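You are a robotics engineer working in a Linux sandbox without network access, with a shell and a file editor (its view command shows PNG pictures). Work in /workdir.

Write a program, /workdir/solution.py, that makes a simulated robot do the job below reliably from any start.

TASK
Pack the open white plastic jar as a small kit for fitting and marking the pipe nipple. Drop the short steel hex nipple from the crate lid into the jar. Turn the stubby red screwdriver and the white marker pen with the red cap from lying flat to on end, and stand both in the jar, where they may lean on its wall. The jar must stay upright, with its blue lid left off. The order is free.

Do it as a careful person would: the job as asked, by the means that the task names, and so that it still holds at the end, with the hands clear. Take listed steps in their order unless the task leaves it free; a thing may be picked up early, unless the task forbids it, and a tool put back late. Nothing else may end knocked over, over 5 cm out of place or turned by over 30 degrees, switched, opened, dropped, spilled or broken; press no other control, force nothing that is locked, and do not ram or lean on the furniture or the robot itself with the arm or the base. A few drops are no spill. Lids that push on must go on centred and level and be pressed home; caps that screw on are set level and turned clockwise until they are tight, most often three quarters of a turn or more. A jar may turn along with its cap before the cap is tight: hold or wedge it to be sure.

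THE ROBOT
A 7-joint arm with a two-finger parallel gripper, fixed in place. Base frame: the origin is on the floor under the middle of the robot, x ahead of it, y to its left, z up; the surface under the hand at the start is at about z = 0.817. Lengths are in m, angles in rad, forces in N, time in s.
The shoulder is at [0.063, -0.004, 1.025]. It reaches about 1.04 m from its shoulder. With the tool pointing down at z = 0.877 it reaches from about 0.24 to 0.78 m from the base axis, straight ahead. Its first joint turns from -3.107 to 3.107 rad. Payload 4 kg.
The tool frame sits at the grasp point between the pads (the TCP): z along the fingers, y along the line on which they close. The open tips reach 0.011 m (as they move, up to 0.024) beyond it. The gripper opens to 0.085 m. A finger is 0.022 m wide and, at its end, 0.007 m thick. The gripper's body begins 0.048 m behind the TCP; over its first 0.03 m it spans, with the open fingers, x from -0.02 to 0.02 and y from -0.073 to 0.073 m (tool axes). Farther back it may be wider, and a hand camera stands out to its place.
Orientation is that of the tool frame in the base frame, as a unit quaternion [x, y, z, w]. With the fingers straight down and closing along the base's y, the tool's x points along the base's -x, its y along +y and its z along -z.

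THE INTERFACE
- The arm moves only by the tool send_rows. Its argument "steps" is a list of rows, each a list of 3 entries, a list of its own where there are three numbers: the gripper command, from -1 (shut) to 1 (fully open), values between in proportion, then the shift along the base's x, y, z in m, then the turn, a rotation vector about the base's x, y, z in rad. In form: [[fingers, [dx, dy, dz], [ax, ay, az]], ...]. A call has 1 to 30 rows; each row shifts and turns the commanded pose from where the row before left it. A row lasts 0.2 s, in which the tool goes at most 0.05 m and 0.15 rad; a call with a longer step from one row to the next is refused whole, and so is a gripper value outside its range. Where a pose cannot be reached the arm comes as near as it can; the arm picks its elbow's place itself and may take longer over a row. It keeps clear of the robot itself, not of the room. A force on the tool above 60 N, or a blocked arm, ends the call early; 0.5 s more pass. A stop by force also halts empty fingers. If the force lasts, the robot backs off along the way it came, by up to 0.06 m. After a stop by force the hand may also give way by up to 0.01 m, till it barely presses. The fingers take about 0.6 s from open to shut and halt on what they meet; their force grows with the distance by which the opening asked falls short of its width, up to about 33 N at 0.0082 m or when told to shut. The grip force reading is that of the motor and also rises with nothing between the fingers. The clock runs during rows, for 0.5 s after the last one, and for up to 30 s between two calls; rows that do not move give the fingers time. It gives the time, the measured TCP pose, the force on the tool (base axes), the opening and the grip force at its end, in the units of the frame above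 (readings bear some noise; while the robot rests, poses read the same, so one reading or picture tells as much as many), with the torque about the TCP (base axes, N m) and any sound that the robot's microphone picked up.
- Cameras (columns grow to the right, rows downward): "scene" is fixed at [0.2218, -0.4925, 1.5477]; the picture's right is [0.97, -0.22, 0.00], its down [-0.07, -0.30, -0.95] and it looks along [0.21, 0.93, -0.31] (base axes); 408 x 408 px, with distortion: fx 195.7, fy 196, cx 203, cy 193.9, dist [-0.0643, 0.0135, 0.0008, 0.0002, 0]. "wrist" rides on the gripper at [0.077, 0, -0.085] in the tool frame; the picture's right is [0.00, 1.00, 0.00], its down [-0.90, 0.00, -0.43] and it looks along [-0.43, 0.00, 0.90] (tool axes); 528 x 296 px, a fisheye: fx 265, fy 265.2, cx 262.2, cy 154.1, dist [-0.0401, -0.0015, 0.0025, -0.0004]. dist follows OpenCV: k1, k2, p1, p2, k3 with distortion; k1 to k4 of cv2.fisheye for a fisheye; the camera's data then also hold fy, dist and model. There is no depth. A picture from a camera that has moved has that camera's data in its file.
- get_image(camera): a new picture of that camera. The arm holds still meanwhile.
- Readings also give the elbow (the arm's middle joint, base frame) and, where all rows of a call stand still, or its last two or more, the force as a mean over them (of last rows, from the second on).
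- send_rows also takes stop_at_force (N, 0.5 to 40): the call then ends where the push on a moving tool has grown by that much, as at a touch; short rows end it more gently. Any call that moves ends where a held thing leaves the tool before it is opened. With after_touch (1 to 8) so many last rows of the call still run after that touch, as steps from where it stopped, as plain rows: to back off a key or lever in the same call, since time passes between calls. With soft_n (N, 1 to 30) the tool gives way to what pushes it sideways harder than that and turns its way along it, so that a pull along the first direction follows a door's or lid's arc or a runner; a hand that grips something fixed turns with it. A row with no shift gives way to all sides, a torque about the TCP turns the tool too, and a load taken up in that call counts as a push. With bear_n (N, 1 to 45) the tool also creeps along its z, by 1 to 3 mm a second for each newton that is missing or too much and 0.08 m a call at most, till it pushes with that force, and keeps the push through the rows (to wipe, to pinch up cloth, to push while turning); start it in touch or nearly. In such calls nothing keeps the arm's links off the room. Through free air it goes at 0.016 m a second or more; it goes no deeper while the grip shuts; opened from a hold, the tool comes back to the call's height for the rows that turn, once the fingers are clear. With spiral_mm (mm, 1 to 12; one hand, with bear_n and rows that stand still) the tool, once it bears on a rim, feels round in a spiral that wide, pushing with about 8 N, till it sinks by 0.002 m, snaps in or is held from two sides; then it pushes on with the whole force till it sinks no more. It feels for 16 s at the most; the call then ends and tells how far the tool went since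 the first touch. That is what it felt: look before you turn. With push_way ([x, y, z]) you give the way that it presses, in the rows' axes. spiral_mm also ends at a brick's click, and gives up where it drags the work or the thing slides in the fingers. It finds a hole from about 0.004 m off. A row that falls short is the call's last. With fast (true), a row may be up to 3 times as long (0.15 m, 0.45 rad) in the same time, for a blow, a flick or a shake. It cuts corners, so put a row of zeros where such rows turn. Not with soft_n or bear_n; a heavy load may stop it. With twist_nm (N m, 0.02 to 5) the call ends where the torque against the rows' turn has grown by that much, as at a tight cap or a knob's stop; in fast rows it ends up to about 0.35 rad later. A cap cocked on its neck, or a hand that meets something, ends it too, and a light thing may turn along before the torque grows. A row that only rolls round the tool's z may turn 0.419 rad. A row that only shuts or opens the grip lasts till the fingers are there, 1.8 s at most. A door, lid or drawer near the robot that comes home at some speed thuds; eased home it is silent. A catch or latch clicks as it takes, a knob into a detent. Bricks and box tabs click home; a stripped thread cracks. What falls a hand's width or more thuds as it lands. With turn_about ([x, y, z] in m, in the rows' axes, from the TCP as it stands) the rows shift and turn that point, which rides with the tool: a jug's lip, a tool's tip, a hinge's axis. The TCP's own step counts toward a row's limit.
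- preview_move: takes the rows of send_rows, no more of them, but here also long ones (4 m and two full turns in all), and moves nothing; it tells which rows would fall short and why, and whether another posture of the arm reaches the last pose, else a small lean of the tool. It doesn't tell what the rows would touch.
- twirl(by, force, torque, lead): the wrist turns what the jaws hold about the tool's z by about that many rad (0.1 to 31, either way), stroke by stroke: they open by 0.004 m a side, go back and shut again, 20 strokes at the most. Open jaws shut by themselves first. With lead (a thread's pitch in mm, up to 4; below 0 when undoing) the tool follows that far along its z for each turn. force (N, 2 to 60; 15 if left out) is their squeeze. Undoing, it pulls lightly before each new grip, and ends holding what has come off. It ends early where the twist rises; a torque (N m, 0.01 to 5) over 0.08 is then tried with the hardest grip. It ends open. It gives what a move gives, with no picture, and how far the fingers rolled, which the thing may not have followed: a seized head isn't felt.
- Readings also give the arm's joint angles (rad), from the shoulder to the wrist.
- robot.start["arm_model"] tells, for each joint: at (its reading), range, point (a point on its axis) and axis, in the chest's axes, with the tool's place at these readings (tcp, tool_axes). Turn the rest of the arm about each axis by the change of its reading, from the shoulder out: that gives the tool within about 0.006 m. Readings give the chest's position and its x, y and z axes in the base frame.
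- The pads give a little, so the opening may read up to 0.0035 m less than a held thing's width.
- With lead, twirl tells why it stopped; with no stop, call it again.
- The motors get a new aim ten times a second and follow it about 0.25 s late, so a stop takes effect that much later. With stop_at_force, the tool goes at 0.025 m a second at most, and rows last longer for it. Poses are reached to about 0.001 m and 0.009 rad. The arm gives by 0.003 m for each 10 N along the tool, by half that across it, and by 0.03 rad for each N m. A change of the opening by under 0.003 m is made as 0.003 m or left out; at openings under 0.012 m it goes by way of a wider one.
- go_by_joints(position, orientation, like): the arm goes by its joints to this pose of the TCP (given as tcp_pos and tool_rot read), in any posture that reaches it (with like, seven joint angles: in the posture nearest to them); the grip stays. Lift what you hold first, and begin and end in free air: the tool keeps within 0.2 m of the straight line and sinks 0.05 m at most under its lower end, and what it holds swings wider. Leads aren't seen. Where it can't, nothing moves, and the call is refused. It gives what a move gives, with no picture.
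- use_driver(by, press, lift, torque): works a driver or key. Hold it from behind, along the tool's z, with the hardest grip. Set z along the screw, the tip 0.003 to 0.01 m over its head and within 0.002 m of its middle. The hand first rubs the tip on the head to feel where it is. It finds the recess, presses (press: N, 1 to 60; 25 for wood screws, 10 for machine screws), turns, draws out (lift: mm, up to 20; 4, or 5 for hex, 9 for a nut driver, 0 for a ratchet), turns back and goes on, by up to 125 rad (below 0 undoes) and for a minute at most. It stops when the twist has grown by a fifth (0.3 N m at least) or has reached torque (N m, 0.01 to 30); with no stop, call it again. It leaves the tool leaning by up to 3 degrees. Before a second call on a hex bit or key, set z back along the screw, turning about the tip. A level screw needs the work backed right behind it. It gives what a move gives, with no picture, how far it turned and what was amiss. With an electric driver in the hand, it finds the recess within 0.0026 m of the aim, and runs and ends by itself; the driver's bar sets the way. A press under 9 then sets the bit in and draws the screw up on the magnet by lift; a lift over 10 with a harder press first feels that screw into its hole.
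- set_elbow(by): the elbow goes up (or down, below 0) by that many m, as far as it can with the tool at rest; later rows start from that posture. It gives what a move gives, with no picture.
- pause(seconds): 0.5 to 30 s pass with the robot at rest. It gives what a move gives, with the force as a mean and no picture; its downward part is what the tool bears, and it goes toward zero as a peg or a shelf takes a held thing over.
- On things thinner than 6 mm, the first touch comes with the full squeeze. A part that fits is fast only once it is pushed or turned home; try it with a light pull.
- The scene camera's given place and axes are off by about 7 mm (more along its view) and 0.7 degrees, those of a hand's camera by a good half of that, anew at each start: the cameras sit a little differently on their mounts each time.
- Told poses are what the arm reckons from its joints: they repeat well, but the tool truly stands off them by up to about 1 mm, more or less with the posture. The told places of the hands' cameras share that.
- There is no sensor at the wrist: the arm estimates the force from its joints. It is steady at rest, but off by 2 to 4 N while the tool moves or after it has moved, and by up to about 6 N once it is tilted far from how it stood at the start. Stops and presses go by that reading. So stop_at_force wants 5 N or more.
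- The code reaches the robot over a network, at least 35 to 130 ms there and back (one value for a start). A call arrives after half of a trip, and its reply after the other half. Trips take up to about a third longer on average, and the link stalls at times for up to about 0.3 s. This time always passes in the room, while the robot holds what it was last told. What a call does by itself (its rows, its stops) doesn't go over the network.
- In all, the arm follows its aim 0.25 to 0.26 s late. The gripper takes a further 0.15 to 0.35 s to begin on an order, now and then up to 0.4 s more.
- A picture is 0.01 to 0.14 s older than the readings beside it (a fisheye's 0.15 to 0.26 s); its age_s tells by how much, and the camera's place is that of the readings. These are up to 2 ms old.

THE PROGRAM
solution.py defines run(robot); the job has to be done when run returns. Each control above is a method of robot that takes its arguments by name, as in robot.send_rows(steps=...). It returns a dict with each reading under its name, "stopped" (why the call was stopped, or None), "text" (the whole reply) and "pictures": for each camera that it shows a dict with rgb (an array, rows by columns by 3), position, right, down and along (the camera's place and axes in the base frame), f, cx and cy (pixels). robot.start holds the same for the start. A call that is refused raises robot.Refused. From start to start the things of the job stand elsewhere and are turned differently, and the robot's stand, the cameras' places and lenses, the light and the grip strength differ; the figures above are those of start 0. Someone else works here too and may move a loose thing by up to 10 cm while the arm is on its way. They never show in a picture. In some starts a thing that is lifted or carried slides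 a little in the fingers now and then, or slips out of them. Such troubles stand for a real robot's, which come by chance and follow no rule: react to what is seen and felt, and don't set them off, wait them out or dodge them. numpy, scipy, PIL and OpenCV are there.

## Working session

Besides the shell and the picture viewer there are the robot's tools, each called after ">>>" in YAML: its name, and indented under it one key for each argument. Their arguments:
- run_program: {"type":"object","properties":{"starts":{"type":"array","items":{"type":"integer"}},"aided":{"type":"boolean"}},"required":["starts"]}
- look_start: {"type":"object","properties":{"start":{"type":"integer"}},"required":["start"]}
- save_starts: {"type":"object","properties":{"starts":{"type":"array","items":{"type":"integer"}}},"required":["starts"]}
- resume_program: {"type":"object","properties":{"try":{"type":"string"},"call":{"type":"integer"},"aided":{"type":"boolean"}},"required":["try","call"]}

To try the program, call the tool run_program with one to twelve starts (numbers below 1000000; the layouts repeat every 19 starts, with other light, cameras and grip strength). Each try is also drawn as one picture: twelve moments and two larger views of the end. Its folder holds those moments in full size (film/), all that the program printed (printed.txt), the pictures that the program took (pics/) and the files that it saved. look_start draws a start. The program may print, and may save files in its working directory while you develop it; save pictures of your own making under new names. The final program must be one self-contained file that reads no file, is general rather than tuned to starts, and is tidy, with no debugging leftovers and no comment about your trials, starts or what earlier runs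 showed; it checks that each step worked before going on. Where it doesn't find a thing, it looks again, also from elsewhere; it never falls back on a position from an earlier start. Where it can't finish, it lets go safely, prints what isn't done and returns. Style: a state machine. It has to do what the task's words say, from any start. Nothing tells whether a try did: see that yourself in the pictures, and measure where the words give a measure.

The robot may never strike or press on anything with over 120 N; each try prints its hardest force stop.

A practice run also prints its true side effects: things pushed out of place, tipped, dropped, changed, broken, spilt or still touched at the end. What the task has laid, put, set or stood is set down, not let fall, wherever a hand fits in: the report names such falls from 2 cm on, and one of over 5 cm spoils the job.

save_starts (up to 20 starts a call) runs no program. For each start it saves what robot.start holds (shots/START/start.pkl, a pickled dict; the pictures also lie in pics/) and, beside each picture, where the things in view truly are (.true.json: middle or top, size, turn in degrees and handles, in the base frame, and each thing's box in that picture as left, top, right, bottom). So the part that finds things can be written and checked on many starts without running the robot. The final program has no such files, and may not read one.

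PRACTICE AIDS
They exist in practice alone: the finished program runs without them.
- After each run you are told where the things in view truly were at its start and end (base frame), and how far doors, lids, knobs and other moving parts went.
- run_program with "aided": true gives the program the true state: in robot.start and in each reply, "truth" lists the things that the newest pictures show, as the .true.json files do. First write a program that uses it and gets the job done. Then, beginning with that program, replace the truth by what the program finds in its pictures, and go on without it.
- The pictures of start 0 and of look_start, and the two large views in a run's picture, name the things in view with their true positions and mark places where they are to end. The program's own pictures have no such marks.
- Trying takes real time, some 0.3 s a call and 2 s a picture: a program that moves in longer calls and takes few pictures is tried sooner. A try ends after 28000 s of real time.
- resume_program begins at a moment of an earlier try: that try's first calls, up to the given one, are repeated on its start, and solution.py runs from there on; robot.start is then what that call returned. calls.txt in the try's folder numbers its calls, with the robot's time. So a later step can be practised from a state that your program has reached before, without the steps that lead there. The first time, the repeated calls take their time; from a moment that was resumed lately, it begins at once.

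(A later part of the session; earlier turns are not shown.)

```bash
cd /workdir && cat src/d_plan.py src/b_arm.py
```

```text
# ------------------------------------------------------------------ planning

class World:
    """Where the jar and the things were last seen."""

    def __init__(self):
        self.jar = None             # middle of the rim
        self.things = {}

    def gap(self, points, radii=0.0, ignore=None):
        """The least distance from these points (or balls) to the jar's wall and to the things."""
        across = np.linalg.norm(points[:, :2] - self.jar[:2], axis=1)
        outside = np.maximum(JAR_BORE - across, across - JAR_RADIUS)
        above = points[:, 2] - JAR_RIM
        gaps = np.where(above > 0, np.hypot(np.maximum(outside, 0), above), outside)
        for shape, thing in self.things.items():
            if shape is not ignore:
                centres, sizes = thing.balls()
                near = np.linalg.norm(points - thing.centre, axis=1) < shape.half + 0.05
                distance = np.linalg.norm(points[near, None] - centres, axis=2) - sizes
                gaps[near] = np.minimum(gaps[near], distance.min(axis=1))
        return np.min(gaps - radii)

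    def in_jar(self, thing):
        foot = thing.foot()
        return np.linalg.norm(foot[:2] - self.jar[:2]) < JAR_RADIUS and foot[2] < JAR_RIM - 0.03

    def contents(self):
        return [thing for thing in self.things.values() if self.in_jar(thing)]

    def move_jar(self, place):
        """Note the jar's new place; what is in it goes along."""
        for thing in self.contents():
            self.things[thing.shape] = thing._replace(centre=thing.centre + place - self.jar)
        self.jar = place

    def ceiling(self, ignore=None):
        """The height above which the way is free."""
        return max([JAR_RIM] + [t.highest() for s, t in self.things.items() if s is not ignore]) + 0.02


Grip = namedtuple("Grip", "station turn tilt width opening")    # turn: the hand's yaw less the thing's heading


def grip_pose(thing, grip):
    """The pose whose pads lie across the thing at the grip's station, their corners just off the ground."""
    point = thing.at(grip.station)
    below = thing.shape.rest + grip.station * np.sin(thing.shape.slope) - 0.0012
    past = min((below - 0.011 * abs(np.sin(grip.tilt))) / np.cos(grip.tilt), 0.014)
    pose = Pose(point, heading(thing.axis) + grip.turn, grip.tilt)
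    return pose.shifted((past - finger_reach(grip.width)) * pose.R[:, 2])


def upper_end(load):
    """The end (+1 or -1) of a rod, given in the tool frame, that is in the fingers and will be on top."""
    return -np.sign(load.axis[0] + load.axis[2])


def standing_pose(load, yaw, foot, top):
    """The pose that holds the rod (tool frame) with its free end on `foot`, pointing at `top`."""
    end, way = upper_end(load), unit(top - foot)
    tilt = np.arctan2(-end * load.axis[0], -end * load.axis[2]) - np.arcsin(way @ level(yaw))
    pose = Pose(np.zeros(3), yaw, tilt, -np.arctan2(way @ level(yaw + np.pi / 2), way[2]))
    return pose.shifted(foot - pose.R @ load.at(-end * load.shape.half))


def packing_grips(shape):
    """Grips from which a thing can go straight into the jar, the best first."""
    if shape is NIPPLE:
        tilts = rad([0, -15, 15, -30, 30, -42])
        sides = [Grip(0, turn, tilt, 0.024, 0.034) for tilt in tilts for turn in rad([0, 180])]
        ends = [Grip(0, turn, tilt, 0.037, 0.048) for tilt in tilts for turn in rad([90, 270])]
        return sides + ends
    if shape is SCREWDRIVER:
        return [Grip(0.028, 0, rad(tilt), 0.036, 0.056) for tilt in (-52, -47, -56)]
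    return [Grip(0.040 * end, turn, rad(tilt), 0.018, 0.038)
            for tilt in (-40, -34) for end, turn in ((-1, np.pi), (1, 0))]


def turning_grips(shape):
    """Grips for moving a rod on the bench, the best first."""
    stations = (0.020, 0.028, -0.015) if shape is SCREWDRIVER else (0, -0.02, 0.02, -0.045, 0.045)
    return [Grip(s, turn, rad(tilt), 2 * shape.radius(s), 2 * shape.radius(s) + margin)
            for margin in (0.02, 0.01) for s in stations for tilt in (0, -15, 15, -30, 30, -45) for turn in (0, np.pi)]


class Planner:
    """Chooses grips, ways and release poses that the arm reaches and that touch nothing."""

    def __init__(self, arm, world):
        self.arm, self.world = arm, world
        self.hulls = {}

    def hull(self, pose, opening):
        key = round(opening, 3)
        if key not in self.hulls:
            self.hulls[key] = hand_points(key)
        return pose.p + self.hulls[key] @ pose.R.T

    def raised(self, pose, height, load=None):
        """The pose, lifted till hand and load (given in the tool frame) are above that height."""
        lowest = self.hull(pose, 0.03)[:, 2].min()
        if load:
            lowest = min(lowest, load.in_base(pose).lowest())
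        return pose.shifted(max(0.0, height - lowest) * UP)

    def route(self, a, b, height, load=None):
        """Poses up from a, across above that height and down to b; None where the joints forbid it."""
        top_a, top_b = self.raised(a, height, load), self.raised(b, height, load)
        best, best_slack = None, 0.03
        for tilt in (None, rad(-15), 0.0, rad(-30), rad(15)):
            stops = [top_a, top_b]
            if tilt is not None:
                stops[1:1] = [top_a._replace(tilt=tilt), top_b._replace(tilt=tilt)]
            poses = [self.raised(pose, height, load)
                     for start, end in zip(stops, stops[1:]) for pose in self.arm.sweep(start, end)]
            slack = self.arm.slack(*poses[1:], b)
            if slack > best_slack:
                best, best_slack = poses + [b], slack
            if slack > 0.12:
                break
        return best

    def view_pose(self, point, height):
        """A pose with the camera that high above the point, looking down as nearly as the arm can."""
        bearing = self.arm.polar(point)[0]
        for back in (0, 0.05, 0.1, 0.15, 0.2, -0.05, -0.1):
            for tilt in rad([-25, -35, -12, 0]):
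                pose = Pose(np.zeros(3), bearing + np.pi, tilt)
                pose = pose.shifted((*point[:2], height) - pose.R @ CAMERA_MOUNT - back * level(bearing))
                if self.arm.slack(pose) > 0.1:
                    return pose
        return None

    def aimed_pose(self, point, distance, roll, tilt, aside):
        """A pose that shows the point from that distance, `aside` (right, down) of the picture's middle."""
        pose = Pose(np.zeros(3), self.arm.polar(point)[0] + np.pi + roll, tilt)
        return pose.shifted(point - pose.R @ (CAMERA_MOUNT + CAMERA_AXES @ (*aside, distance)))

    def rate_grip(self, thing, grip):
        """Room for the hand (m) and for the joints (rad) on the way down to this grip."""
        pose = grip_pose(thing, grip)
        slack = self.arm.slack(pose, self.raised(pose, self.world.ceiling()))
        if slack <= 0:
            return -1.0, slack
        hull = self.hull(pose, grip.opening)
        if hull[(hull - pose.p) @ pose.R[:, 2] < -0.04, 2].min() < thing.lowest() + 0.012:
            return -1.0, slack
        return self.world.gap(hull, ignore=thing.shape), slack

    def choose_grip(self, thing, grips, gap=0.008, slack=0.12):
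        for grip in grips:
            room = self.rate_grip(thing, grip)
            if room[0] > gap and room[1] > slack:
                return grip
        return None

    def choose_lay(self, thing, grip, is_bare):
        """A place and heading near by where the rod, held in that grip, can be laid for packing."""
        shape = thing.shape
        held, start = thing.at(grip.station), grip_pose(thing, grip)
        load = thing.in_tool(start)
        options = []
        for distance in (0, 0.03, 0.06, 0.09, 0.12, 0.16):
            for way in np.linspace(0, 2 * np.pi, 12 if distance else 1, endpoint=False):
                spot = held + distance * level(way)
                bearing = self.arm.polar(spot)[0]
                for side in rad([90, -90, 110, -110, 130, -130, 70, -70]):
                    axis = level(bearing + side)
                    swing = np.arccos(np.clip(axis @ unit(thing.axis * (1, 1, 0)), -1, 1))
                    cost = distance + 0.01 * swing + 0.03 * abs(abs(side) - rad(100))
                    options.append((cost, shape.lying(spot - grip.station * axis, bearing + side)))
        for margin in (0.04, 0.02):
            for _, laid in sorted(options, key=lambda option: option[0]):
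                if not is_bare(laid, margin) or self.world.gap(*laid.balls(), ignore=shape) < margin:
                    continue
                end = grip_pose(laid, grip)
                if (self.choose_grip(laid, [grip], 0.01) and self.choose_grip(laid, packing_grips(shape), 0.02, 0.2)
                        and self.route(start, end, self.world.ceiling(), load)):
                    return laid
        return None

    def choose_foot(self, shape, end, avoid):
        """The place on the jar's floor, as near the middle as may be, where the rod has room to go down."""
        best, best_score = None, -np.inf
        for x in np.arange(-0.027, 0.0271, 0.0015):
            for y in np.arange(-0.027, 0.0271, 0.0015):
                off = np.hypot(x, y)
                foot = np.append(self.world.jar[:2] + (x, y), JAR_FLOOR)
                if off > 0.028 or any(np.linalg.norm((x, y) - spot) < 0.008 for spot in avoid):
                    continue
                way = unit(np.array([-x, -y, 0.075])) if shape is SCREWDRIVER else UP
                gap = self.world.gap(*Thing(shape, foot + shape.half * way, end * way).balls(), ignore=shape)
                score = 10 * min(gap, 0.006) - off
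                if score > best_score:
                    best, best_score = foot, score
        return best

    def choose_stand(self, load, start, avoid):
        """Poses for going into the jar and for letting go of the rod (tool frame), or None.

        The marker stands on its flat end wherever there is room.  The screwdriver is safe from
        skidding only with its tip in the middle: it goes in beside the nipple and edges it away.
        """
        world, shape = self.world, load.shape
        first = self.choose_foot(shape, upper_end(load), avoid)
        last, lean = (np.append(world.jar[:2], JAR_FLOOR), 0.007) if shape is SCREWDRIVER else (first, 0.0)
        height, options = world.ceiling(shape), []
        for yaw in rad(np.arange(0, 360, 10)):
            poses = [standing_pose(load, yaw, foot, last + 0.075 * UP + lean * level(yaw)) for foot in (first, last)]
            slack = self.arm.slack(*poses, *(self.raised(pose, height, load) for pose in poses))
            if slack > 0.06:
                gaps = [world.gap(self.hull(pose, shape.width + more), ignore=shape)
                        for pose, more in zip(poses, (0, 0.007))]
                roll = [(p.yaw - self.arm.polar(p.p)[0]) % (2 * np.pi) for p in (start, poses[1])]
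                score = 150 * np.minimum(gaps, 0.005).sum() + 3 * min(slack, 0.4) - 0.15 * abs(roll[0] - roll[1])
                if min(gaps) > -0.003:
                    options.append((score, poses))
        for _, poses in sorted(options, key=lambda option: -option[0]):
            if self.route(start, self.raised(poses[1], height, load), height, load):
                return poses
        return None

    def choose_drop(self, load, opening, start):
        """The pose that holds the nipple (tool frame) deep in the jar, to one side of its middle."""
        bearing = self.arm.polar(self.world.jar)[0]
        roll = np.clip((start.yaw - self.arm.polar(start.p)[0]) % (2 * np.pi), rad(60), rad(300))
        pose = Pose(self.world.jar + 0.04 * UP, bearing + roll, 0.0)
        pose = pose.shifted(0.006 * pose.R[:, 0])
        while pose.p[2] > JAR_FLOOR + 0.04:
            lower = pose.shifted(-0.002 * UP)
            if min(self.world.gap(self.hull(lower, opening), ignore=NIPPLE),
                   self.world.gap(*load.in_base(lower).balls(), ignore=NIPPLE)) < 0.003:
                break
            pose = lower
        return pose


# ------------------------------------------------------------------ the arm

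class Pose(namedtuple("Pose", "p yaw tilt bank", defaults=[0.0])):
    """A TCP pose.  The camera faces `yaw`; `tilt` swings the fingers that way and `bank` to the left of it."""

    @property
    def R(self):
        ahead, s, c = level(self.yaw), np.sin(self.tilt), np.cos(self.tilt)
        up = np.cos(self.bank) * UP - np.sin(self.bank) * level(self.yaw + np.pi / 2)
        return np.column_stack([-c * ahead - s * up, np.cross(up, ahead), s * ahead - c * up])

    def shifted(self, by):
        return self._replace(p=self.p + by)


def finger_reach(opening):
    """How far the finger tips lie beyond the TCP."""
    return np.sqrt(0.0572 ** 2 - (opening / 2 - 0.005) ** 2) - 0.0322


def hand_points(opening):
    """Points on the hull of fingers, palm, wrist and camera, in the tool frame."""
    tip, y = finger_reach(opening), opening / 2
    sections = np.array([(tip, 0.011, y, y + 0.007), (tip - 0.010, 0.011, y, y + 0.007),
                         (tip - 0.012, 0.011, y, y + 0.0135), (tip - 0.037, 0.011, y, y + 0.0135),
                         (tip - 0.040, 0.019, y, y + 0.016), (tip - 0.045, 0.019, y, y + 0.034),
                         (-0.048, 0.020, 0, min(y + 0.05, 0.073)), (-0.080, 0.030, 0, 0.073)])[::-1]
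    points = []
    for z in np.concatenate([np.arange(tip, tip - 0.05, -0.003), np.arange(tip - 0.05, -0.08, -0.007)]):
        x, near, far = (np.interp(z, sections[:, 0], sections[:, k]) for k in (1, 2, 3))
        points += [(a, side * b, z) for a in (-x, 0, x) for b in np.linspace(near, far, 4) for side in (1, -1)]
    wrist = [0.047 * HOOP - z * UP for z in np.arange(0.09, 0.31, 0.015)]
    camera = [r * HOOP + (x, 0, z) for x, z, r in ((0.075, -0.068, 0.022), (0.08, -0.085, 0.027),
                                                   (0.08, -0.11, 0.027), (0.05, -0.16, 0.04))]
    return np.vstack([points, *wrist, *camera])


class Arm:
    """Moves the tool, and knows which poses the joints allow."""

    def __init__(self, robot):
        self.robot, self.reading, self.grip_command = robot, robot.start, 1.0
        model = robot.start["arm_model"]
        joints = np.array(model["point"])
        self.shoulder = np.array(robot.start["chest position"]) + (*joints[0, :2], joints[1, 2])
        self.links = np.linalg.norm(np.diff([*joints[1::2], model["tcp"]], axis=0), axis=1)
        self.limits = np.array(model["range"])

    @property
    def p(self):
        return np.array(self.reading["tcp_pos"])

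    @property
    def R(self):
        return Rotation.from_quat(self.reading["tool_rot"]).as_matrix()

    @property
    def opening(self):
        return self.reading["grip_width"]

    @property
    def is_empty(self):
        return self.opening < 0.003

    @property
    def elbow_drift(self):
        """How far (rad) the elbow has crept sideways from straight up."""
        return abs(self.reading["joint angles"][2])

    @property
    def pose(self):
        R = self.R
        yaw = heading(R[:, 1]) - np.pi / 2
        return Pose(self.p, yaw, np.arctan2(R[:, 2] @ level(yaw), -R[2, 2]))

    def polar(self, point):
        """Bearing and distance of a point from the arm's first axis."""
        offset = point[:2] - self.shoulder[:2]
        return heading(offset), np.linalg.norm(offset)

    def joints(self, pose):
        """Joint angles with the elbow straight up, or None out of reach."""
        upper, fore, hand = self.links
        R = pose.R
        wrist = pose.p - hand * R[:, 2] - self.shoulder
        bend = (wrist @ wrist - upper ** 2 - fore ** 2) / (2 * upper * fore)
        if abs(bend) > 1:
            return None
        turn, elbow = heading(wrist), np.arccos(bend)
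        lift = np.arctan2(np.hypot(*wrist[:2]), wrist[2]) - np.arctan2(fore * np.sin(elbow), upper + fore * bend)
        forearm = Pose(None, turn, np.pi - lift - elbow).R
        W = forearm.T @ R
        return np.array([turn, lift, 0, elbow, -heading(W[:, 2]), np.arccos(W[2, 2]), np.arctan2(W[2, 1], W[2, 0])])

    def slack(self, *poses):
        """The least room (rad) that any joint has left, to its end or to a stretched elbow or wrist."""
        least = np.inf
        for pose in poses:
            q = self.joints(pose)
            if q is None:
                return -1.0
            least = min(least, np.min(q - self.limits[:, 0]), np.min(self.limits[:, 1] - q), q[3] - 0.2, q[5] - 0.2)
        return least

    def sweep(self, a, b):
        """Poses from a to b round the arm's first axis, never rolling the wrist through its stop."""
        def spread(pose):
            bearing, distance = self.polar(pose.p)
            return np.array([bearing, distance, pose.p[2], (pose.yaw - bearing) % (2 * np.pi), pose.tilt])
        start, end = spread(a), spread(b)
        change = end - start
        way = np.linalg.norm([change[0] * max(start[1], end[1]), change[1], change[2]])
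        count = int(max(way / 0.03, np.hypot(change[0] + change[3], change[4]) / 0.11)) + 1
        return [Pose(np.append(self.shoulder[:2] + distance * level(bearing)[:2], z), bearing + roll, tilt)
                for bearing, distance, z, roll, tilt in np.linspace(start, end, count + 1)]

    def follow(self, poses, step=0.04, turn=0.14, **options):
        """Go through the poses in straight pieces; tells whether the last one was reached unstopped."""
        rows, p, R = [], self.p, self.R
        for pose in poses:
            shift, spin = pose.p - p, Rotation.from_matrix(pose.R @ R.T).as_rotvec()
            count = int(max(np.linalg.norm(shift) / step, np.linalg.norm(spin) / turn)) + 1
            rows += [[self.grip_command, (shift / count).tolist(), (spin / count).tolist()]] * count
            p, R = pose.p, pose.R
        if not options:
            rows.append([self.grip_command, [0, 0, 0], [0, 0, 0]])
        for first in range(0, len(rows), 30):
            self.reading = self.robot.send_rows(steps=rows[first:first + 30], **options)
            if self.reading["stopped"]:
                return False
        return self.is_at(poses[-1])

    def lower(self, pose, force=6):
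        """Go down to the pose or to a touch; an early stop counts only when it comes again at once."""
        for _ in range(5):
            height = self.p[2]
            self.follow([pose], stop_at_force=force)
            if self.p[2] < pose.p[2] + 0.007 or self.p[2] > height - 0.0015 or self.is_empty:
                break

    def is_at(self, pose):
        return np.linalg.norm(self.p - pose.p) < 0.004 and Rotation.from_matrix(pose.R @ self.R.T).magnitude() < 0.03

    def swing(self, pose):
        """Go by the joints, in free air, into the posture with the elbow up."""
        if pose is None or self.slack(pose) < 0:
            return False
        try:
            self.reading = self.robot.go_by_joints(position=pose.p.tolist(), like=self.joints(pose).tolist(),
                                                   orientation=Rotation.from_matrix(pose.R).as_quat().tolist())
        except self.robot.Refused:
            return False
        return self.is_at(pose)

    def grip(self, opening):
        """Set the fingers' opening; 0 is the full squeeze."""
        self.grip_command = float(np.clip(opening / 0.0425 - 1, -1, 1))
        self.reading = self.robot.send_rows(steps=[[self.grip_command, [0, 0, 0], [0, 0, 0]]])
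```

```bash
cd /workdir && cat tmp/w1.py; echo ------; cat tmp/w2.py; echo ------; cat ev.py lg.py nip.py; echo -----; cat src/z_debug.py src/c_truth.py src/x_inject.py; ls runs; cat brief.py
```

```text
from nip import *
import sys
g=env('c1_view','c2_rod','c3_nipple','c_eyes','d_plan'); globals().update({k:v for k,v in g.items() if k[0]!='_'})
rows=[]
for d in sys.argv[2:]:
    L,cam,dj=cal(g,d); w=World(); ey=Eyes(None,None,w); ey.camera=cam; seen=set()
    for i in range(len(L)-2):
        E=L[i:i+3]
        if any(e['state']!='locate' or abs(e['pic']['position'][2]-BENCH-.28)>.006 for e in E): continue
        if np.linalg.norm(E[0]['pic']['position']-E[2]['pic']['position'])>.1: continue
        T={}
        for e in L[:i+3]: T.update(from_truth(e['truth']))
        w.jar=T['jar']+dj; w.things={s:T[s]._replace(centre=T[s].centre+dj) for s in RODS if s in T}
        V=[ey.without_jar(mk(e,cam)) for e in E]
        for sh in RODS:
            F=sorted((f for v in V for f in find_rods(v,sh)),key=lambda f:-f[0]); done=[]
            for s,r in F:
                if s<.2 or any(np.linalg.norm(r.centre-q)<.015 for q in done) or np.linalg.norm((r.centre-V[0].origin)[:2])>.3: continue
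                done.append(r.centre); key=(sh.name,*(r.centre[:2]/.03).round())
                if key in seen: continue
                seen.add(key)
                P=patches_of(V,r,.025); r2=fit_rod(P,r,free_moves(r,.01,.15))[0]
                t=w.things.get(sh); true=t is not None and np.linalg.norm(t.centre-r2.centre)<.012 and t.axis@r2.axis>.9
                rows.append((d[5:],i,sh.name[:3],true,s,red_match(P,r2),np.mean([likeness(v,[r2])[0] for v in V]),r2.centre[2],np.degrees(np.arcsin(r2.axis[2])),np.linalg.norm((r.centre-V[0].origin)[:2]),(1e3*(r2.centre-t.centre)).round() if t else None,np.degrees(np.arccos(t.axis@r2.axis)) if t else 0))
pickle.dump(rows,open(sys.argv[1],'wb'))
------
import pickle
R=pickle.load(open('tmp/wa.pkl','rb'))+pickle.load(open('tmp/wb.pkl','rb'))
f=lambda r:print('%s %d %s %s s%.2f red%.2f like%.2f z%.3f pitch%.0f dist%.2f %s %.0f'%r)
T=[r for r in R if r[3]]; F=[r for r in R if not r[3]]
print(len(T),len(F))
for r in sorted(T,key=lambda r:r[5]*r[6])[:10]: f(r)
print()
for r in sorted(F,key=lambda r:-r[5]*r[6])[:14]: f(r)
------
import sys; sys.path.insert(0,'/workdir')
from off import *; from lg import *; from tools import sheet
import glob, time
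def env(*extra):
    g=mod('a_head','b_arm','c_truth',*extra)
    def mk(e,err):
        a=g['Arm'].__new__(g['Arm']); a.reading=e['reading']
        return g['View'](e['pic'],a.pose,a.opening,err)
    g['mk']=mk; return g
def calib(g,d):
    L=load(d); err=g['Camera'](); tj=g['from_truth'](L[1]['truth']).get('jar')
    C=[e for e in L if e['state']=='calibrate']; tj=g['from_truth'](C[0]['truth'])['jar']
    vs=[g['mk'](e,err) for e in C]; rs=[g['find_rim'](v,tj,.02,True) for v in vs]
    j,m=g['fit_camera'](vs,rs,tj)
    g['learn_colours'](vs,j)
    return L,err,j-tj
def overlay(g,v,things,k=4,margin=.015,gamma=1):
    P=np.vstack([t.hoops().reshape(-1,3) for t in things]); px=v.project(P); m=margin*265/np.linalg.norm(P.mean(0)-v.origin)
    a=np.clip(px.min(0)-m,0,(520,288)).astype(int); b=np.clip(px.max(0)+m,a+4,(528,296)).astype(int)
    if k>20: k=k/max(b-a)
    im=cv2.resize((255*(v.rgb[a[1]:b[1],a[0]:b[0]]/255)**gamma).astype(np.uint8),None,fx=k,fy=k,interpolation=cv2.INTER_CUBIC)
    lab=np.zeros(im.shape[:2],np.uint8); pieces=[]
    for t in things:
        q=((v.project(t.hoops())-a+.5)*k-.5).round().astype(np.int32); mid=t.at((t.shape.stations[1:]+t.shape.stations[:-1])/2)
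        pieces+=[(np.linalg.norm(mid[i]-v.origin),q[i:i+2].reshape(-1,2),1+r) for i,r in enumerate(t.shape.colours)]
    for _,q,c in sorted(pieces,key=lambda p:-p[0]): cv2.fillConvexPoly(lab,cv2.convexHull(q),int(c))
    e=(lab!=np.roll(lab,1,0))|(lab!=np.roll(lab,1,1)); im[e]=(0,255,0)
    return im
import pickle, numpy as np, cv2
def load(d):
    L=pickle.load(open(d+'/log.pkl','rb'))
    for e in L:
        if 'png' in e['pic']: e['pic']['rgb']=cv2.imdecode(np.frombuffer(e['pic'].pop('png'),np.uint8),1)
    return L
import sys; sys.path.insert(0,'/workdir')
from ev import *
import os
def cal(g,d):
    f=d+'/cal.pkl'
    if os.path.exists(f):
        c=g['Camera'](); c.__dict__,dj=pickle.load(open(f,'rb')); return load(d),c,dj
    L,err,dj=calib(g,d); pickle.dump((err.__dict__,dj),open(f,'wb')); return L,err,dj
def nipple_views(g,pat=('runs/015*','runs/016*')):
    for d in sorted(sum((glob.glob(p) for p in pat),[])):
        L,err,dj=cal(g,d); seen={}
        for i,e in enumerate(L):
            if e['state'] in('locate','scan','pick') and e['shape']=='nipple':
                T=g['from_truth'](e['truth']).get(g['NIPPLE'])
                if T is None: continue
                key=tuple(T.centre.round(2)); seen[key]=seen.get(key,0)+1
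                if seen[key]>7: continue
                yield d,i,e,g['mk'](e,err),T._replace(centre=T.centre+dj*(1,1,0))
-----

import pickle, sys, traceback, time as _time
class _Spy:
    def __init__(s,robot): s.r=robot; s.start=robot.start; s.Refused=robot.Refused; s.log=[]; s.last=robot.start; s.state=''; s.n=0; s.verbose=[]
    def __getattr__(s,name):
        f=getattr(s.r,name)
        def g(**k):
            r=f(**k); s.n+=1
            if name=='get_image':
                import cv2
                p=dict(r['pictures'][k['camera']]); p['png']=cv2.imencode('.png',p.pop('rgb'))[1].tobytes()
                s.log.append(dict(state=s.state,call=s.n,pic=p,truth=r.get('truth'),reading={a:b for a,b in s.last.items() if a not in('pictures','truth')},shape=s.job.shape and s.job.shape.name,held=s.job.load is not None))
            elif 'tcp_pos' in r:
                s.last=r
                bad='out of reach' in r['text']
                if r['stopped'] or bad: print('    call',s.n,name,'|',(r['stopped'] or '')[:70],'|','SHORT' if bad else '',r['tcp_pos'],r['grip_width'],r['contact_force'],r['joint angles'] if bad else '')
                elif name=='go_by_joints': print('    call',s.n,'by joints')
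            return r
        return g
def _d(t): return '%s c=%s hd=%.0f pitch=%.0f'%(t.shape.name[:3],np.round(t.centre,4).tolist(),np.degrees(heading(t.axis)),np.degrees(np.arcsin(np.clip(t.axis[2],-1,1))))
def run(robot):
    spy=_Spy(robot); job=Job(spy); spy.job=job; state=job.begin
    if '_resume' in globals(): state=_resume(job)
    try:
        while state:
            spy.state=n=state.__name__; t0=_time.process_time()
            state=state()
            extra=''
            if n=='locate' and job.shape in job.world.things: extra=_d(job.world.things[job.shape])+' jar %s'%np.round(job.world.jar[:2],4)
            if n=='plan': extra='%s lay %s'%(job.grip and np.round([job.grip.station,np.degrees(job.grip.turn),np.degrees(job.grip.tilt),job.grip.opening],3).tolist(),job.lay and _d(job.lay))
            if n in('pick','carry') and job.load: extra='w %.4f load %s'%(job.arm.opening,_d(job.load))
            if n=='pick' and job.shape in job.world.things: extra+=' at '+_d(job.world.things[job.shape])
            if n in('stand','drop') and job.shape in job.world.things: extra=_d(job.world.things[job.shape])+' off %s tilt %.0f'%(np.round(job.world.things[job.shape].centre[:2]-job.world.jar[:2],4),np.degrees(job.release.tilt))+' yaw %.0f entry %.0f %.0f'%(np.degrees(job.release.yaw),np.degrees(job.entry.tilt),np.degrees(job.entry.bank))
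            if n=='inspect': extra='jar %s '%np.round(job.world.jar[:2],4)+' | '.join(_d(t) for t in job.world.things.values() if job.world.in_jar(t))
            T=spy.log and spy.log[-1]['truth'] and from_truth(spy.log[-1]['truth'])
            if T and n in('locate','pick','inspect'):
                for t in job.world.things.values():
                    if t.shape in T and (t.shape is job.shape and (n!='pick' or job.load) or n=='inspect' and job.world.in_jar(t)):
                        extra+=' {%s err %s %.0f}'%(t.shape.name[:3],np.round(1e3*(t.centre-T[t.shape].centre),1).tolist(),np.degrees(np.arccos(min(1,abs(t.axis@T[t.shape].axis)))))
            if n!='choose': print('[%d %.0fs cpu%.1f] %s %s'%(spy.n,spy.last['time'],_time.process_time()-t0,n,extra))
    finally:
        job.report()
        pickle.dump(spy.log,open('log.pkl','wb'))
        print('\n'*3+' '*2400+'.')

def from_truth(T):
    T={t['name']:t for t in T}; out={}
    if 'white parts jar' in T: out['jar']=np.array([*T['white parts jar']['centre'][:2],JAR_RIM])
    t=T.get('steel hex nipple')
    if t: out[NIPPLE]=Thing(NIPPLE,np.array(t['centre']),level(rad(t['yaw']+90)) if abs(t['tilt']-90)<45 else UP)
    t=T.get('stubby screwdriver')
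    if t:
        ax=unit(np.array(t['handles'][0])-t['centre'])
        if abs(ax[2])<0.5: ax=-level(rad(t['yaw']))*np.hypot(*ax[:2])+ax[2]*UP
        u=unit(UP-ax*ax[2]); k=np.clip(np.cos(rad(t['tilt']))/max(u[2],0.1),-1,1)
        if k>0.93 and t['tilt']<80:
            ax=level(heading(ax))*np.cos(rad(t['tilt']))+np.sign(ax[2]+1e-9)*np.sin(rad(t['tilt']))*UP; u=unit(UP-ax*ax[2]); k=1
        out[SCREWDRIVER]=Thing(SCREWDRIVER,np.array(t['centre'])-0.0022*k*u,unit(ax+k*0.114*u))
    t=T.get('marker pen'); c=T.get('marker cap')
    if t:
        ax=unit(np.array(c['centre'])-t['centre']) if c else level(rad(t['yaw']-90))
        out[MARKER]=Thing(MARKER,np.array(t['centre'])+0.0055*ax,ax)
    return out

def _resume(job):
    rng=np.random.default_rng(int(abs(job.arm.p[0])*1e6+job.arm.robot.start['pictures']['wrist']['f']*1000))
    done=set(); carry0=job.carry
    def carry():
        if job.shape in done or not job.holding(): return carry0()
        done.add(job.shape); a=job.arm.pose; t=job.world.things[job.shape]
        for _ in range(50):
            p=t.centre+rng.uniform(0,.75 if job.shape is NIPPLE else .5)*(job.world.jar-t.centre)*(1,1,0)+(*rng.uniform(-.04,.04,2),0)
            if np.linalg.norm((p-job.world.jar)[:2])>.11: break
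        pose=Pose(p,a.yaw+rng.uniform(-.6,.6),a.tilt*rng.uniform(0.3,1))
        job.travel(job.planner.raised(pose,job.world.ceiling(job.shape),job.load))
        print('INJECT drop',job.shape.name,job.arm.p); job.arm.grip(.06); job.arm.grip(0)
        return job.lost
    job.carry=carry
    return job.begin
002_start1
003_start0
004_start0
005_start19
005_start38
005_start57
006_start38
007_start0
007_start1
008_start1
008_start2
008_start3
008_start4
009_start2
010_start2
011_start2
012_start2
013_start2
014_start2
015_start2
015_start3
015_start5
015_start6
015_start7
015_start8
016_start11
016_start13
016_start25
016_start9
017_start10
017_start12
017_start14
017_start15
018_start16
018_start17
018_start18
018_start20
018_start21
018_start22
018_start23
018_start24
019_start26
019_start27
019_start28
019_start29
019_start30
019_start44
020_start7
021_start31
021_start32
021_start33
021_start34
021_start35
021_start36
021_start37
021_start39
021_start45
021_start63
022_start32
023_start26
023_start40
023_start41
023_start42
023_start43
023_start46
023_start47
023_start48
023_start49
023_start50
023_start51
023_start52
import sys,re
A=dict(begin='',survey='S',calibrate='C',locate='l',plan='',pick='p',lost='!LOST!',turn='t',set_down='d',carry='c',seek_jar='!SEEK!',put_back='!BACK!',drop='D',stand='U',inspect='i ',finish='.')
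for d in sys.argv[1:]:
    seq='';odd=[];last=''
    for l in open(d+'/printed.txt'):
        m=re.match(r'\[(\d+) (\d+)s cpu([\d.]+)\] (\w+)(.*)',l)
        if m:
            seq+=A.get(m[4],m[4])
            if m[4]=='inspect': last=m[5]
            for n,e,a in re.findall(r'\{(\w+) err \[(.*?)\] (\d+)\}',m[5]):
                e=[float(x) for x in e.split(',')]
                if max(map(abs,e))>6 or int(a)>9 and n!='nip': odd.append('%s %s %s %s %s'%(m[1],m[4],n,e,a))
        elif 'call' in l and 'by joints' not in l and 'as much as was' not in l and 'stop_at_force' not in l: odd.append(l.strip()[:110])
        elif l.strip() not in('','.') and 'call' not in l and 'All three' not in l and 'slipped' not in l: odd.append(l.strip()[:150])
    print(d[5:].ljust(14),seq,' pitches',re.findall(r'(scr|mar) c=.*?pitch=(-?\d+)',last))
    for o in odd[:8]: print('        ',o)
```

```bash
cd /workdir && cat src/c1_view.py src/c3_nipple.py
```

```text
# ------------------------------------------------------------------ pictures

CAMERA_MOUNT = np.array([0.077, 0.0, -0.085])
CAMERA_AXES = np.array([[0, 1, 0], [-0.902, 0, -0.432], [-0.432, 0, 0.902]]).T      # right, down, along


class Camera:
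    """What is learnt about the wrist camera by looking at the jar."""

    def __init__(self):
        self.error = np.zeros(6)    # how it sits off its told place: shift and turn
        self.white = np.ones(3)     # its colour cast
        self.plank = None           # how cool in colour the bench's plank looks


class View:
    """A picture of the wrist camera."""

    def __init__(self, picture, pose, opening, camera):
        self.picture, self.pose, self.opening, self.camera = picture, pose, opening, camera
        self.rgb = picture["rgb"].astype(np.float32)
        self.smooth = cv2.GaussianBlur(self.rgb, (0, 0), 0.8)
        self.told_axes = np.column_stack([picture[key] for key in ("right", "down", "along")])
        self.free = self.find_free()
        red, green, blue = self.rgb.transpose(2, 0, 1)
        excess = red - green - 0.6 * np.maximum(green - blue, 0)
        self.red = np.clip(np.minimum((excess / (red + green + 20) - 0.1) / 0.15,
                                      excess / (0.8 * np.maximum(cv2.dilate(excess, np.ones((5, 5))), 1))), 0, 1)

    @property
    def origin(self):
        return self.picture["position"] + self.told_axes @ self.camera.error[:3]

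    @property
    def axes(self):
        return self.told_axes @ cv2.Rodrigues(self.camera.error[3:])[0]

    def spread(self, angle):
        """The fisheye's distance from the picture's middle, in focal lengths, at an angle off its axis."""
        return angle * (1 + angle ** 2 * np.polyval(self.picture["dist"][::-1], angle ** 2))

    def project(self, points):
        picture, local = self.picture, (points - self.origin) @ self.axes
        off = np.hypot(local[..., 0], local[..., 1]) + 1e-12
        scale = self.spread(np.minimum(np.arctan2(off, local[..., 2]), 1.5)) / off
        return local[..., :2] * scale[..., None] * (picture["f"], picture["fy"]) + (picture["cx"], picture["cy"])

    def on_plane(self, pixels, height):
        """Where the rays through these pixels meet a level plane."""
        picture, angles = self.picture, np.linspace(0, 1.5, 300)
        flat = (np.asarray(pixels) - (picture["cx"], picture["cy"])) / (picture["f"], picture["fy"])
        angle = np.interp(np.linalg.norm(flat, axis=-1, keepdims=True), self.spread(angles), angles)
        rays = np.concatenate([np.sin(angle) * unit(flat), np.cos(angle)], axis=-1) @ self.axes.T
        return self.origin + rays * (height - self.origin[2]) / np.minimum(rays[..., 2:], -0.05)

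    def find_free(self):
        """1 for the pixels that show the room, 0 for the hand and the lens's dark corners."""
        free = np.zeros(self.rgb.shape[:2], np.float32)
        cv2.circle(free, (int(self.picture["cx"]), int(self.picture["cy"])), int(1.01 * self.picture["f"]), 1, -1)
        hand = hand_points(self.opening)
        depth = finger_reach(self.opening) - hand[:, 2]
        pixels = self.project(self.pose.p + hand @ self.pose.R.T).astype(np.int32)
        for near, far in ((0, 0.013), (0.01, 0.04), (0.038, 0.09)):
            for side in (1, -1):
                part = (depth > near - 1e-6) & (depth < far) & (side * hand[:, 1] >= 0) & (hand[:, 0] < 0.04)
                cv2.fillConvexPoly(free, cv2.convexHull(pixels[part]), 0)
        return free

    def behind(self, things):
        """The same view, with the pixels on or next to these things counted as hidden."""
        view, covered = copy.copy(self), np.zeros_like(self.free)
        for thing in things:
            pixels = self.project(thing.hoops()).astype(np.int32)
            for piece in zip(pixels, pixels[1:]):
                cv2.fillConvexPoly(covered, cv2.convexHull(np.vstack(piece)), 1)
        view.free = self.free * (1 - cv2.dilate(covered, np.ones((7, 7))))
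        return view

    def sample(self, image, points):
        """The image's values where these points (a 2-d array of them) show."""
        pixels = self.project(points).astype(np.float32)
        return cv2.remap(image, pixels[..., 0], pixels[..., 1], cv2.INTER_LINEAR)

    def tones(self, points):
        """How light, how cool (blue against yellow) and how pink the picture is at these points, as logarithms."""
        red, green, blue = ((self.sample(self.smooth, points) + 8) / self.camera.white).transpose(2, 0, 1)
        return np.log([(red + green + blue) / 3, 2 * blue / (red + green), red / green]).astype(np.float32)

    def shows(self, points):
        return self.sample(self.free, np.reshape(points, (1, -1, 3)))[0] > 0.99


def level_grid(centre, half, step):
    """A square of points round the centre; rows run along y and columns along x."""
    ticks = np.arange(-int(half / step), int(half / step) + 1) * step
    return centre + np.stack([*np.meshgrid(ticks, ticks), np.zeros((len(ticks),) * 2)], axis=-1)


def shifted(image, by):
    """The image as seen `by` (columns, rows) further on."""
    move = np.array([[1, 0, -by[0]], [0, 1, -by[1]]], float)
    return cv2.warpAffine(image, move, image.shape[1::-1], flags=cv2.INTER_NEAREST, borderMode=cv2.BORDER_REPLICATE)


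def peaks(image, count, apart, least):
    """Rows and columns of the highest local peaks."""
    tops = np.argwhere((image >= cv2.dilate(image, np.ones((2 * apart + 1,) * 2))) & (image > least))
    return sorted(map(tuple, tops), key=lambda spot: -image[spot])[:count]


# ------------------------------------------------------------------ finding the jar

RIM = 0.0402                    # radius of the bright line on top of the wall
Rim = namedtuple("Rim", "centre pixels share")      # share: how much of the ring was seen


def ridge(inner, middle, outer):
    return middle - np.maximum(inner, outer) / 2 - (inner + outer) / 4


def trace_rim(view, centre, radius, free_size):
    """Follow the rim's bright line near a guess."""
    ways, light, circle = ring(72), view.rgb[..., 1:].mean(axis=2), np.array([*centre[:2], radius])
    for reach in (0.003, 0.0015):
        offsets = np.arange(-reach - 0.002, reach + 0.0021, 0.0002)
        points = (*circle[:2], JAR_RIM) + ways[:, None] * (circle[2] + offsets[:, None])
        profile = view.sample(light, points)
        strength = ridge(profile[:, :-20], profile[:, 10:-10], profile[:, 20:])
        found = points[np.arange(len(ways)), strength.argmax(axis=1) + 10]
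        found = found[(strength.max(axis=1) > 2) & view.shows(found)]
        if len(found) < 12:
            return None
        fit = least_squares(lambda c: np.append(np.linalg.norm(found[:, :2] - c[:2], axis=1) - c[2],
                                                (c[2] - RIM) * (0.01 if free_size else 10)),
                            circle, loss="cauchy", f_scale=0.0005, x_scale=0.001)
        circle, on_line = fit.x, np.abs(fit.fun[:-1]) < 0.0007
    return Rim(np.append(circle[:2], JAR_RIM), view.project(found[on_line]), on_line.sum() / len(ways))


def find_rim(view, near, reach, free_size=False):
    """The best thin bright ring of the jar's size, with a pale and plain inside, within reach of a point."""
    step = 0.00125
    grid = level_grid(np.append(near[:2], JAR_RIM), reach + 0.045, step)
    rgb, free = view.sample(view.rgb, grid), view.sample(view.free, grid) > 0.99
    light = cv2.GaussianBlur(rgb[..., 1:].mean(axis=2), (0, 0), 0.5)
    radii = [0.033] + (list(np.arange(0.0365, 0.0446, 0.002)) if free_size else [RIM])
    votes = np.zeros((len(radii), *light.shape), np.float32)
    for way in ring(24)[:12, :2]:
        line = np.clip(ridge(shifted(light, -2 * way), light, shifted(light, 2 * way)) - 2, 0, 6) * free
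        line = cv2.dilate(line, cv2.getStructuringElement(cv2.MORPH_CROSS, (3, 3))) / (24 * 6)
        for vote, radius in zip(votes, radii):
            vote += shifted(line, radius / step * way) + shifted(line, -radius / step * way)
    pale = (np.ptp(rgb, axis=2) < 0.22 * rgb.max(axis=2)) * (light > 45).astype(np.float32)
    collar = np.abs(np.linalg.norm(level_grid(np.zeros(3), 0.036, step), axis=2) - 0.033) < 0.003
    score = (votes[1:] - 0.7 * votes[0]) * np.minimum(cv2.filter2D(pale, -1, collar / collar.sum()) / 0.5, 1)
    rims = [trace_rim(view, grid[spot], radius, free_size)
            for radius, layer in zip(radii[1:], score) for spot in peaks(layer, 3, 3, 0.7 * score.max())]
    return max(filter(None, rims), key=lambda rim: rim.share, default=None)


def fit_camera(views, rims, jar):
    """Set the views' shared camera error so that all of them show one rim; gives its middle and the misfit."""
    error = views[0].camera.error

    def misses(x):
        error[:] = x[:6]
        rings = [np.linalg.norm(view.on_plane(rim.pixels, JAR_RIM)[:, :2] - x[6:], axis=1) - RIM
                 for view, rim in zip(views, rims)]
        return np.concatenate([*rings, 0.002 * x[:6] / (0.004, 0.004, 0.008, 0.008, 0.008, 0.008)])

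    x = least_squares(misses, np.append(np.zeros(6), jar[:2]), x_scale=0.001).x
    return np.append(x[6:], JAR_RIM), np.sqrt(np.mean(misses(x) ** 2))


def learn_colours(views, jar):
    """Take the camera's white from the jar's wall, and the plank's colour from round the jar's foot."""
    camera = views[0].camera
    wall = np.vstack([view.sample(view.smooth, jar + 0.036 * ring(40)[None])[0] for view in views]) + 8
    camera.white = np.median(wall / wall.mean(axis=1, keepdims=True), axis=0)
    around = np.append(jar[:2], BENCH) + 0.09 * ring(60)
    cool = np.concatenate([view.tones(around[None])[1, 0, view.shows(around)] for view in views])
    camera.plank = np.percentile(cool, 25)


# ------------------------------------------------------------------ finding the nipple

STRIPE = 0.0165                 # height above the ground at which the nipple's top is seen


def soft(margin):
    return np.clip(margin / 0.003 + 0.5, 0, 1)


def stripe_match(view, grid, angles):
    """For each heading and point of the grid, how well the colours correlate with a nipple's.

    The steel mirrors the grey ceiling along its top and the warm wood down its flanks.
    """
    cool, free = view.tones(grid)[1], view.sample(view.free, grid)
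    offsets, matches = level_grid(np.zeros(3), 0.026, grid[0, 1, 0] - grid[0, 0, 0]), []
    for angle in angles:
        along, across = np.abs(offsets @ level(angle)), np.abs(offsets @ level(angle + np.pi / 2))
        window = soft(0.022 - along) * soft(0.013 - across)
        stripe = soft(0.0172 - along) * (soft(0.0055 - across) - 0.25 * soft(0.002 - np.abs(across - 0.0085)))
        seen, c, cc, s, ss, cs = (cv2.filter2D(free * cool ** a, -1, window * stripe ** b / window.sum())
                                  for a, b in ((0, 0), (1, 0), (2, 0), (0, 1), (0, 2), (1, 1)))
        spreads = (np.abs(seen * cc - c * c) + 0.012 ** 2) * (np.abs(seen * ss - s * s) + 1e-4)
        matches.append((seen * cs - c * s) / np.sqrt(spreads) * (seen > 0.85))
    return np.array(matches)


def steel_doubt(view, nipple):
    """0 where the stripe looks like the nipple in all that is checked; more for each way in which it does not."""
    along, across = np.meshgrid(np.arange(-36, 37), np.arange(-20, 21))
    points = nipple.at(along / 1000) + across[..., None] / 1000 * np.cross(UP, nipple.axis)
    tones = view.tones(points + (STRIPE - NIPPLE.rest) * UP)
    light, cool = tones[:2]

    def typical(part):
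        return np.median(tones[:, part], axis=1)

    middle, sides, body = np.abs(across) < 4, np.abs(across) > 13, (np.abs(along) < 19) & (np.abs(across) < 11)
    top, wood = typical(middle & body), typical(sides & (np.abs(along) < 16))
    flanks = [cool[body & (a * along > 3) & (b * across > 7)].mean() for a in (1, -1) for b in (1, -1)]
    ends = [(typical(middle & end), typical(sides & end)) for end in (along > 25, along < -25)]
    goes_on = max(min((end[1] - beside[1]) / max(top[1] - wood[1], 0.06),
                      1.5 - np.linalg.norm((end - top) / (0.4, 0.08, 0.04))) for end, beside in ends)
    checks = [(top[1], -0.06, 0.01, 0.04), (top[2], 0, 0.026, 0.025),                       # grey on top
              (wood[1], -0.25, -0.065, 0.03), (top[1] - max(flanks), 0.04, 1, 0.05),        # wood all round
              (np.percentile(light[body], 10) - wood[0], -0.65, -0.15, 0.25),               # shaded, but not black
              ((light - cv2.blur(light, (9, 1)))[body].std(), 0.04, 0.2, 0.03),             # threaded
              (typical(middle & (np.abs(along) < 3))[0] - typical(body)[0], 0, 9, 0.3),     # a bright hexagon
              (goes_on, -9, 0.3, 0.6), (max(end[2] for end, _ in ends), -9, 0.12, 0.3)]     # no part of a tool
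    return sum(max(low - value, value - high, 0) / scale for value, low, high, scale in checks)


def find_nipples(views, near, reach, grounds, angles=rad(np.arange(0, 180, 15))):
    """Scores (1 at best) and poses of what looks like a lying nipple within reach of a point, the best first."""
    found = []
    for ground in grounds:
        grid = level_grid(np.append(near[:2], ground + STRIPE), reach + 0.026, 0.0015 if reach > 0.05 else 0.001)
        matches = np.mean([stripe_match(view, grid, angles) for view in views], axis=0)
        for spot in peaks(matches.max(axis=0) * (np.linalg.norm((grid - near)[..., :2], axis=2) < reach), 25, 6, 0.35):
            profile = matches[:, spot[0], spot[1]]
            weights = np.maximum(profile - 0.85 * profile.max(), 0)
            nipple = NIPPLE.lying(grid[spot], np.angle(weights @ np.exp(2j * angles)) / 2, ground)
            found.append((profile.max() - 0.3 * np.mean([steel_doubt(view, nipple) for view in views]), nipple))
    return sorted(found, key=lambda find: -find[0])


def find_nipple_in_jar(views, jar):
    """How clearly a nipple's outline fits the edges on the jar's plain floor, and its pose: lying or on end."""
    grid = level_grid(np.append(jar[:2], JAR_FLOOR + NIPPLE.rest), 0.055, 0.001)
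    slopes, seen = [], []
    for view in views:
        pixels = view.project(grid)
        inside = [np.linalg.norm(view.on_plane(pixels, height)[..., :2] - jar[:2], axis=2) < JAR_BORE - 0.003
                  for height in (JAR_RIM, JAR_FLOOR)]
        seen.append((view.sample(view.free, grid) > 0.99) & inside[0] & inside[1])
        slopes.append(np.stack(np.gradient(view.tones(grid)[0])[::-1], axis=2))
    slopes, shares = np.array(slopes), seen / np.maximum(np.sum(seen, axis=0), 1)
    flat = np.array([(u, side * (11.5 if u == 0 else 9.2), 0, side) for u in range(-16, 17, 4) for side in (1, -1)]
                    + [(side * 18.5, v, side, 0) for v in (-6, -2, 2, 6) for side in (1, -1)])
    outlines = [(flat, level(angle), 1.0) for angle in rad(np.arange(0, 180, 7.5))]     # points (mm) with their normals
    outlines.append((np.hstack([11.3 * HOOP[:, :2], HOOP[:, :2]]), UP, 0.6))
    middles = np.argwhere(np.linalg.norm((grid - jar)[..., :2], axis=2) < 0.029)
    finds = []
    for outline, axis, weight in outlines:
        axes = np.array([level(heading(axis))[:2], level(heading(axis) + np.pi / 2)[:2]])
        rows, columns = np.rint(middles[:, None] + (outline[:, :2] @ axes)[:, ::-1]).astype(int).transpose(2, 0, 1)
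        slope = slopes[:, rows, columns]
        square_on = np.abs(np.sum(slope * (outline[:, 2:] @ axes), axis=3))
        edges = np.tanh((2 * square_on - np.linalg.norm(slope, axis=3)) / 0.08)
        scores = weight * np.sum((edges - 0.25) * shares[:, rows, columns], axis=0).mean(axis=1)
        scores[np.linalg.norm((grid[rows, columns] - jar)[..., :2], axis=2).max(axis=1) > JAR_BORE + 0.001] = -1
        centre = grid[tuple(middles[scores.argmax()])] + axis[2] * (NIPPLE.half - NIPPLE.rest) * UP
        finds.append((scores.max(), Thing(NIPPLE, centre, axis)))
    return max(finds, key=lambda find: find[0])
```

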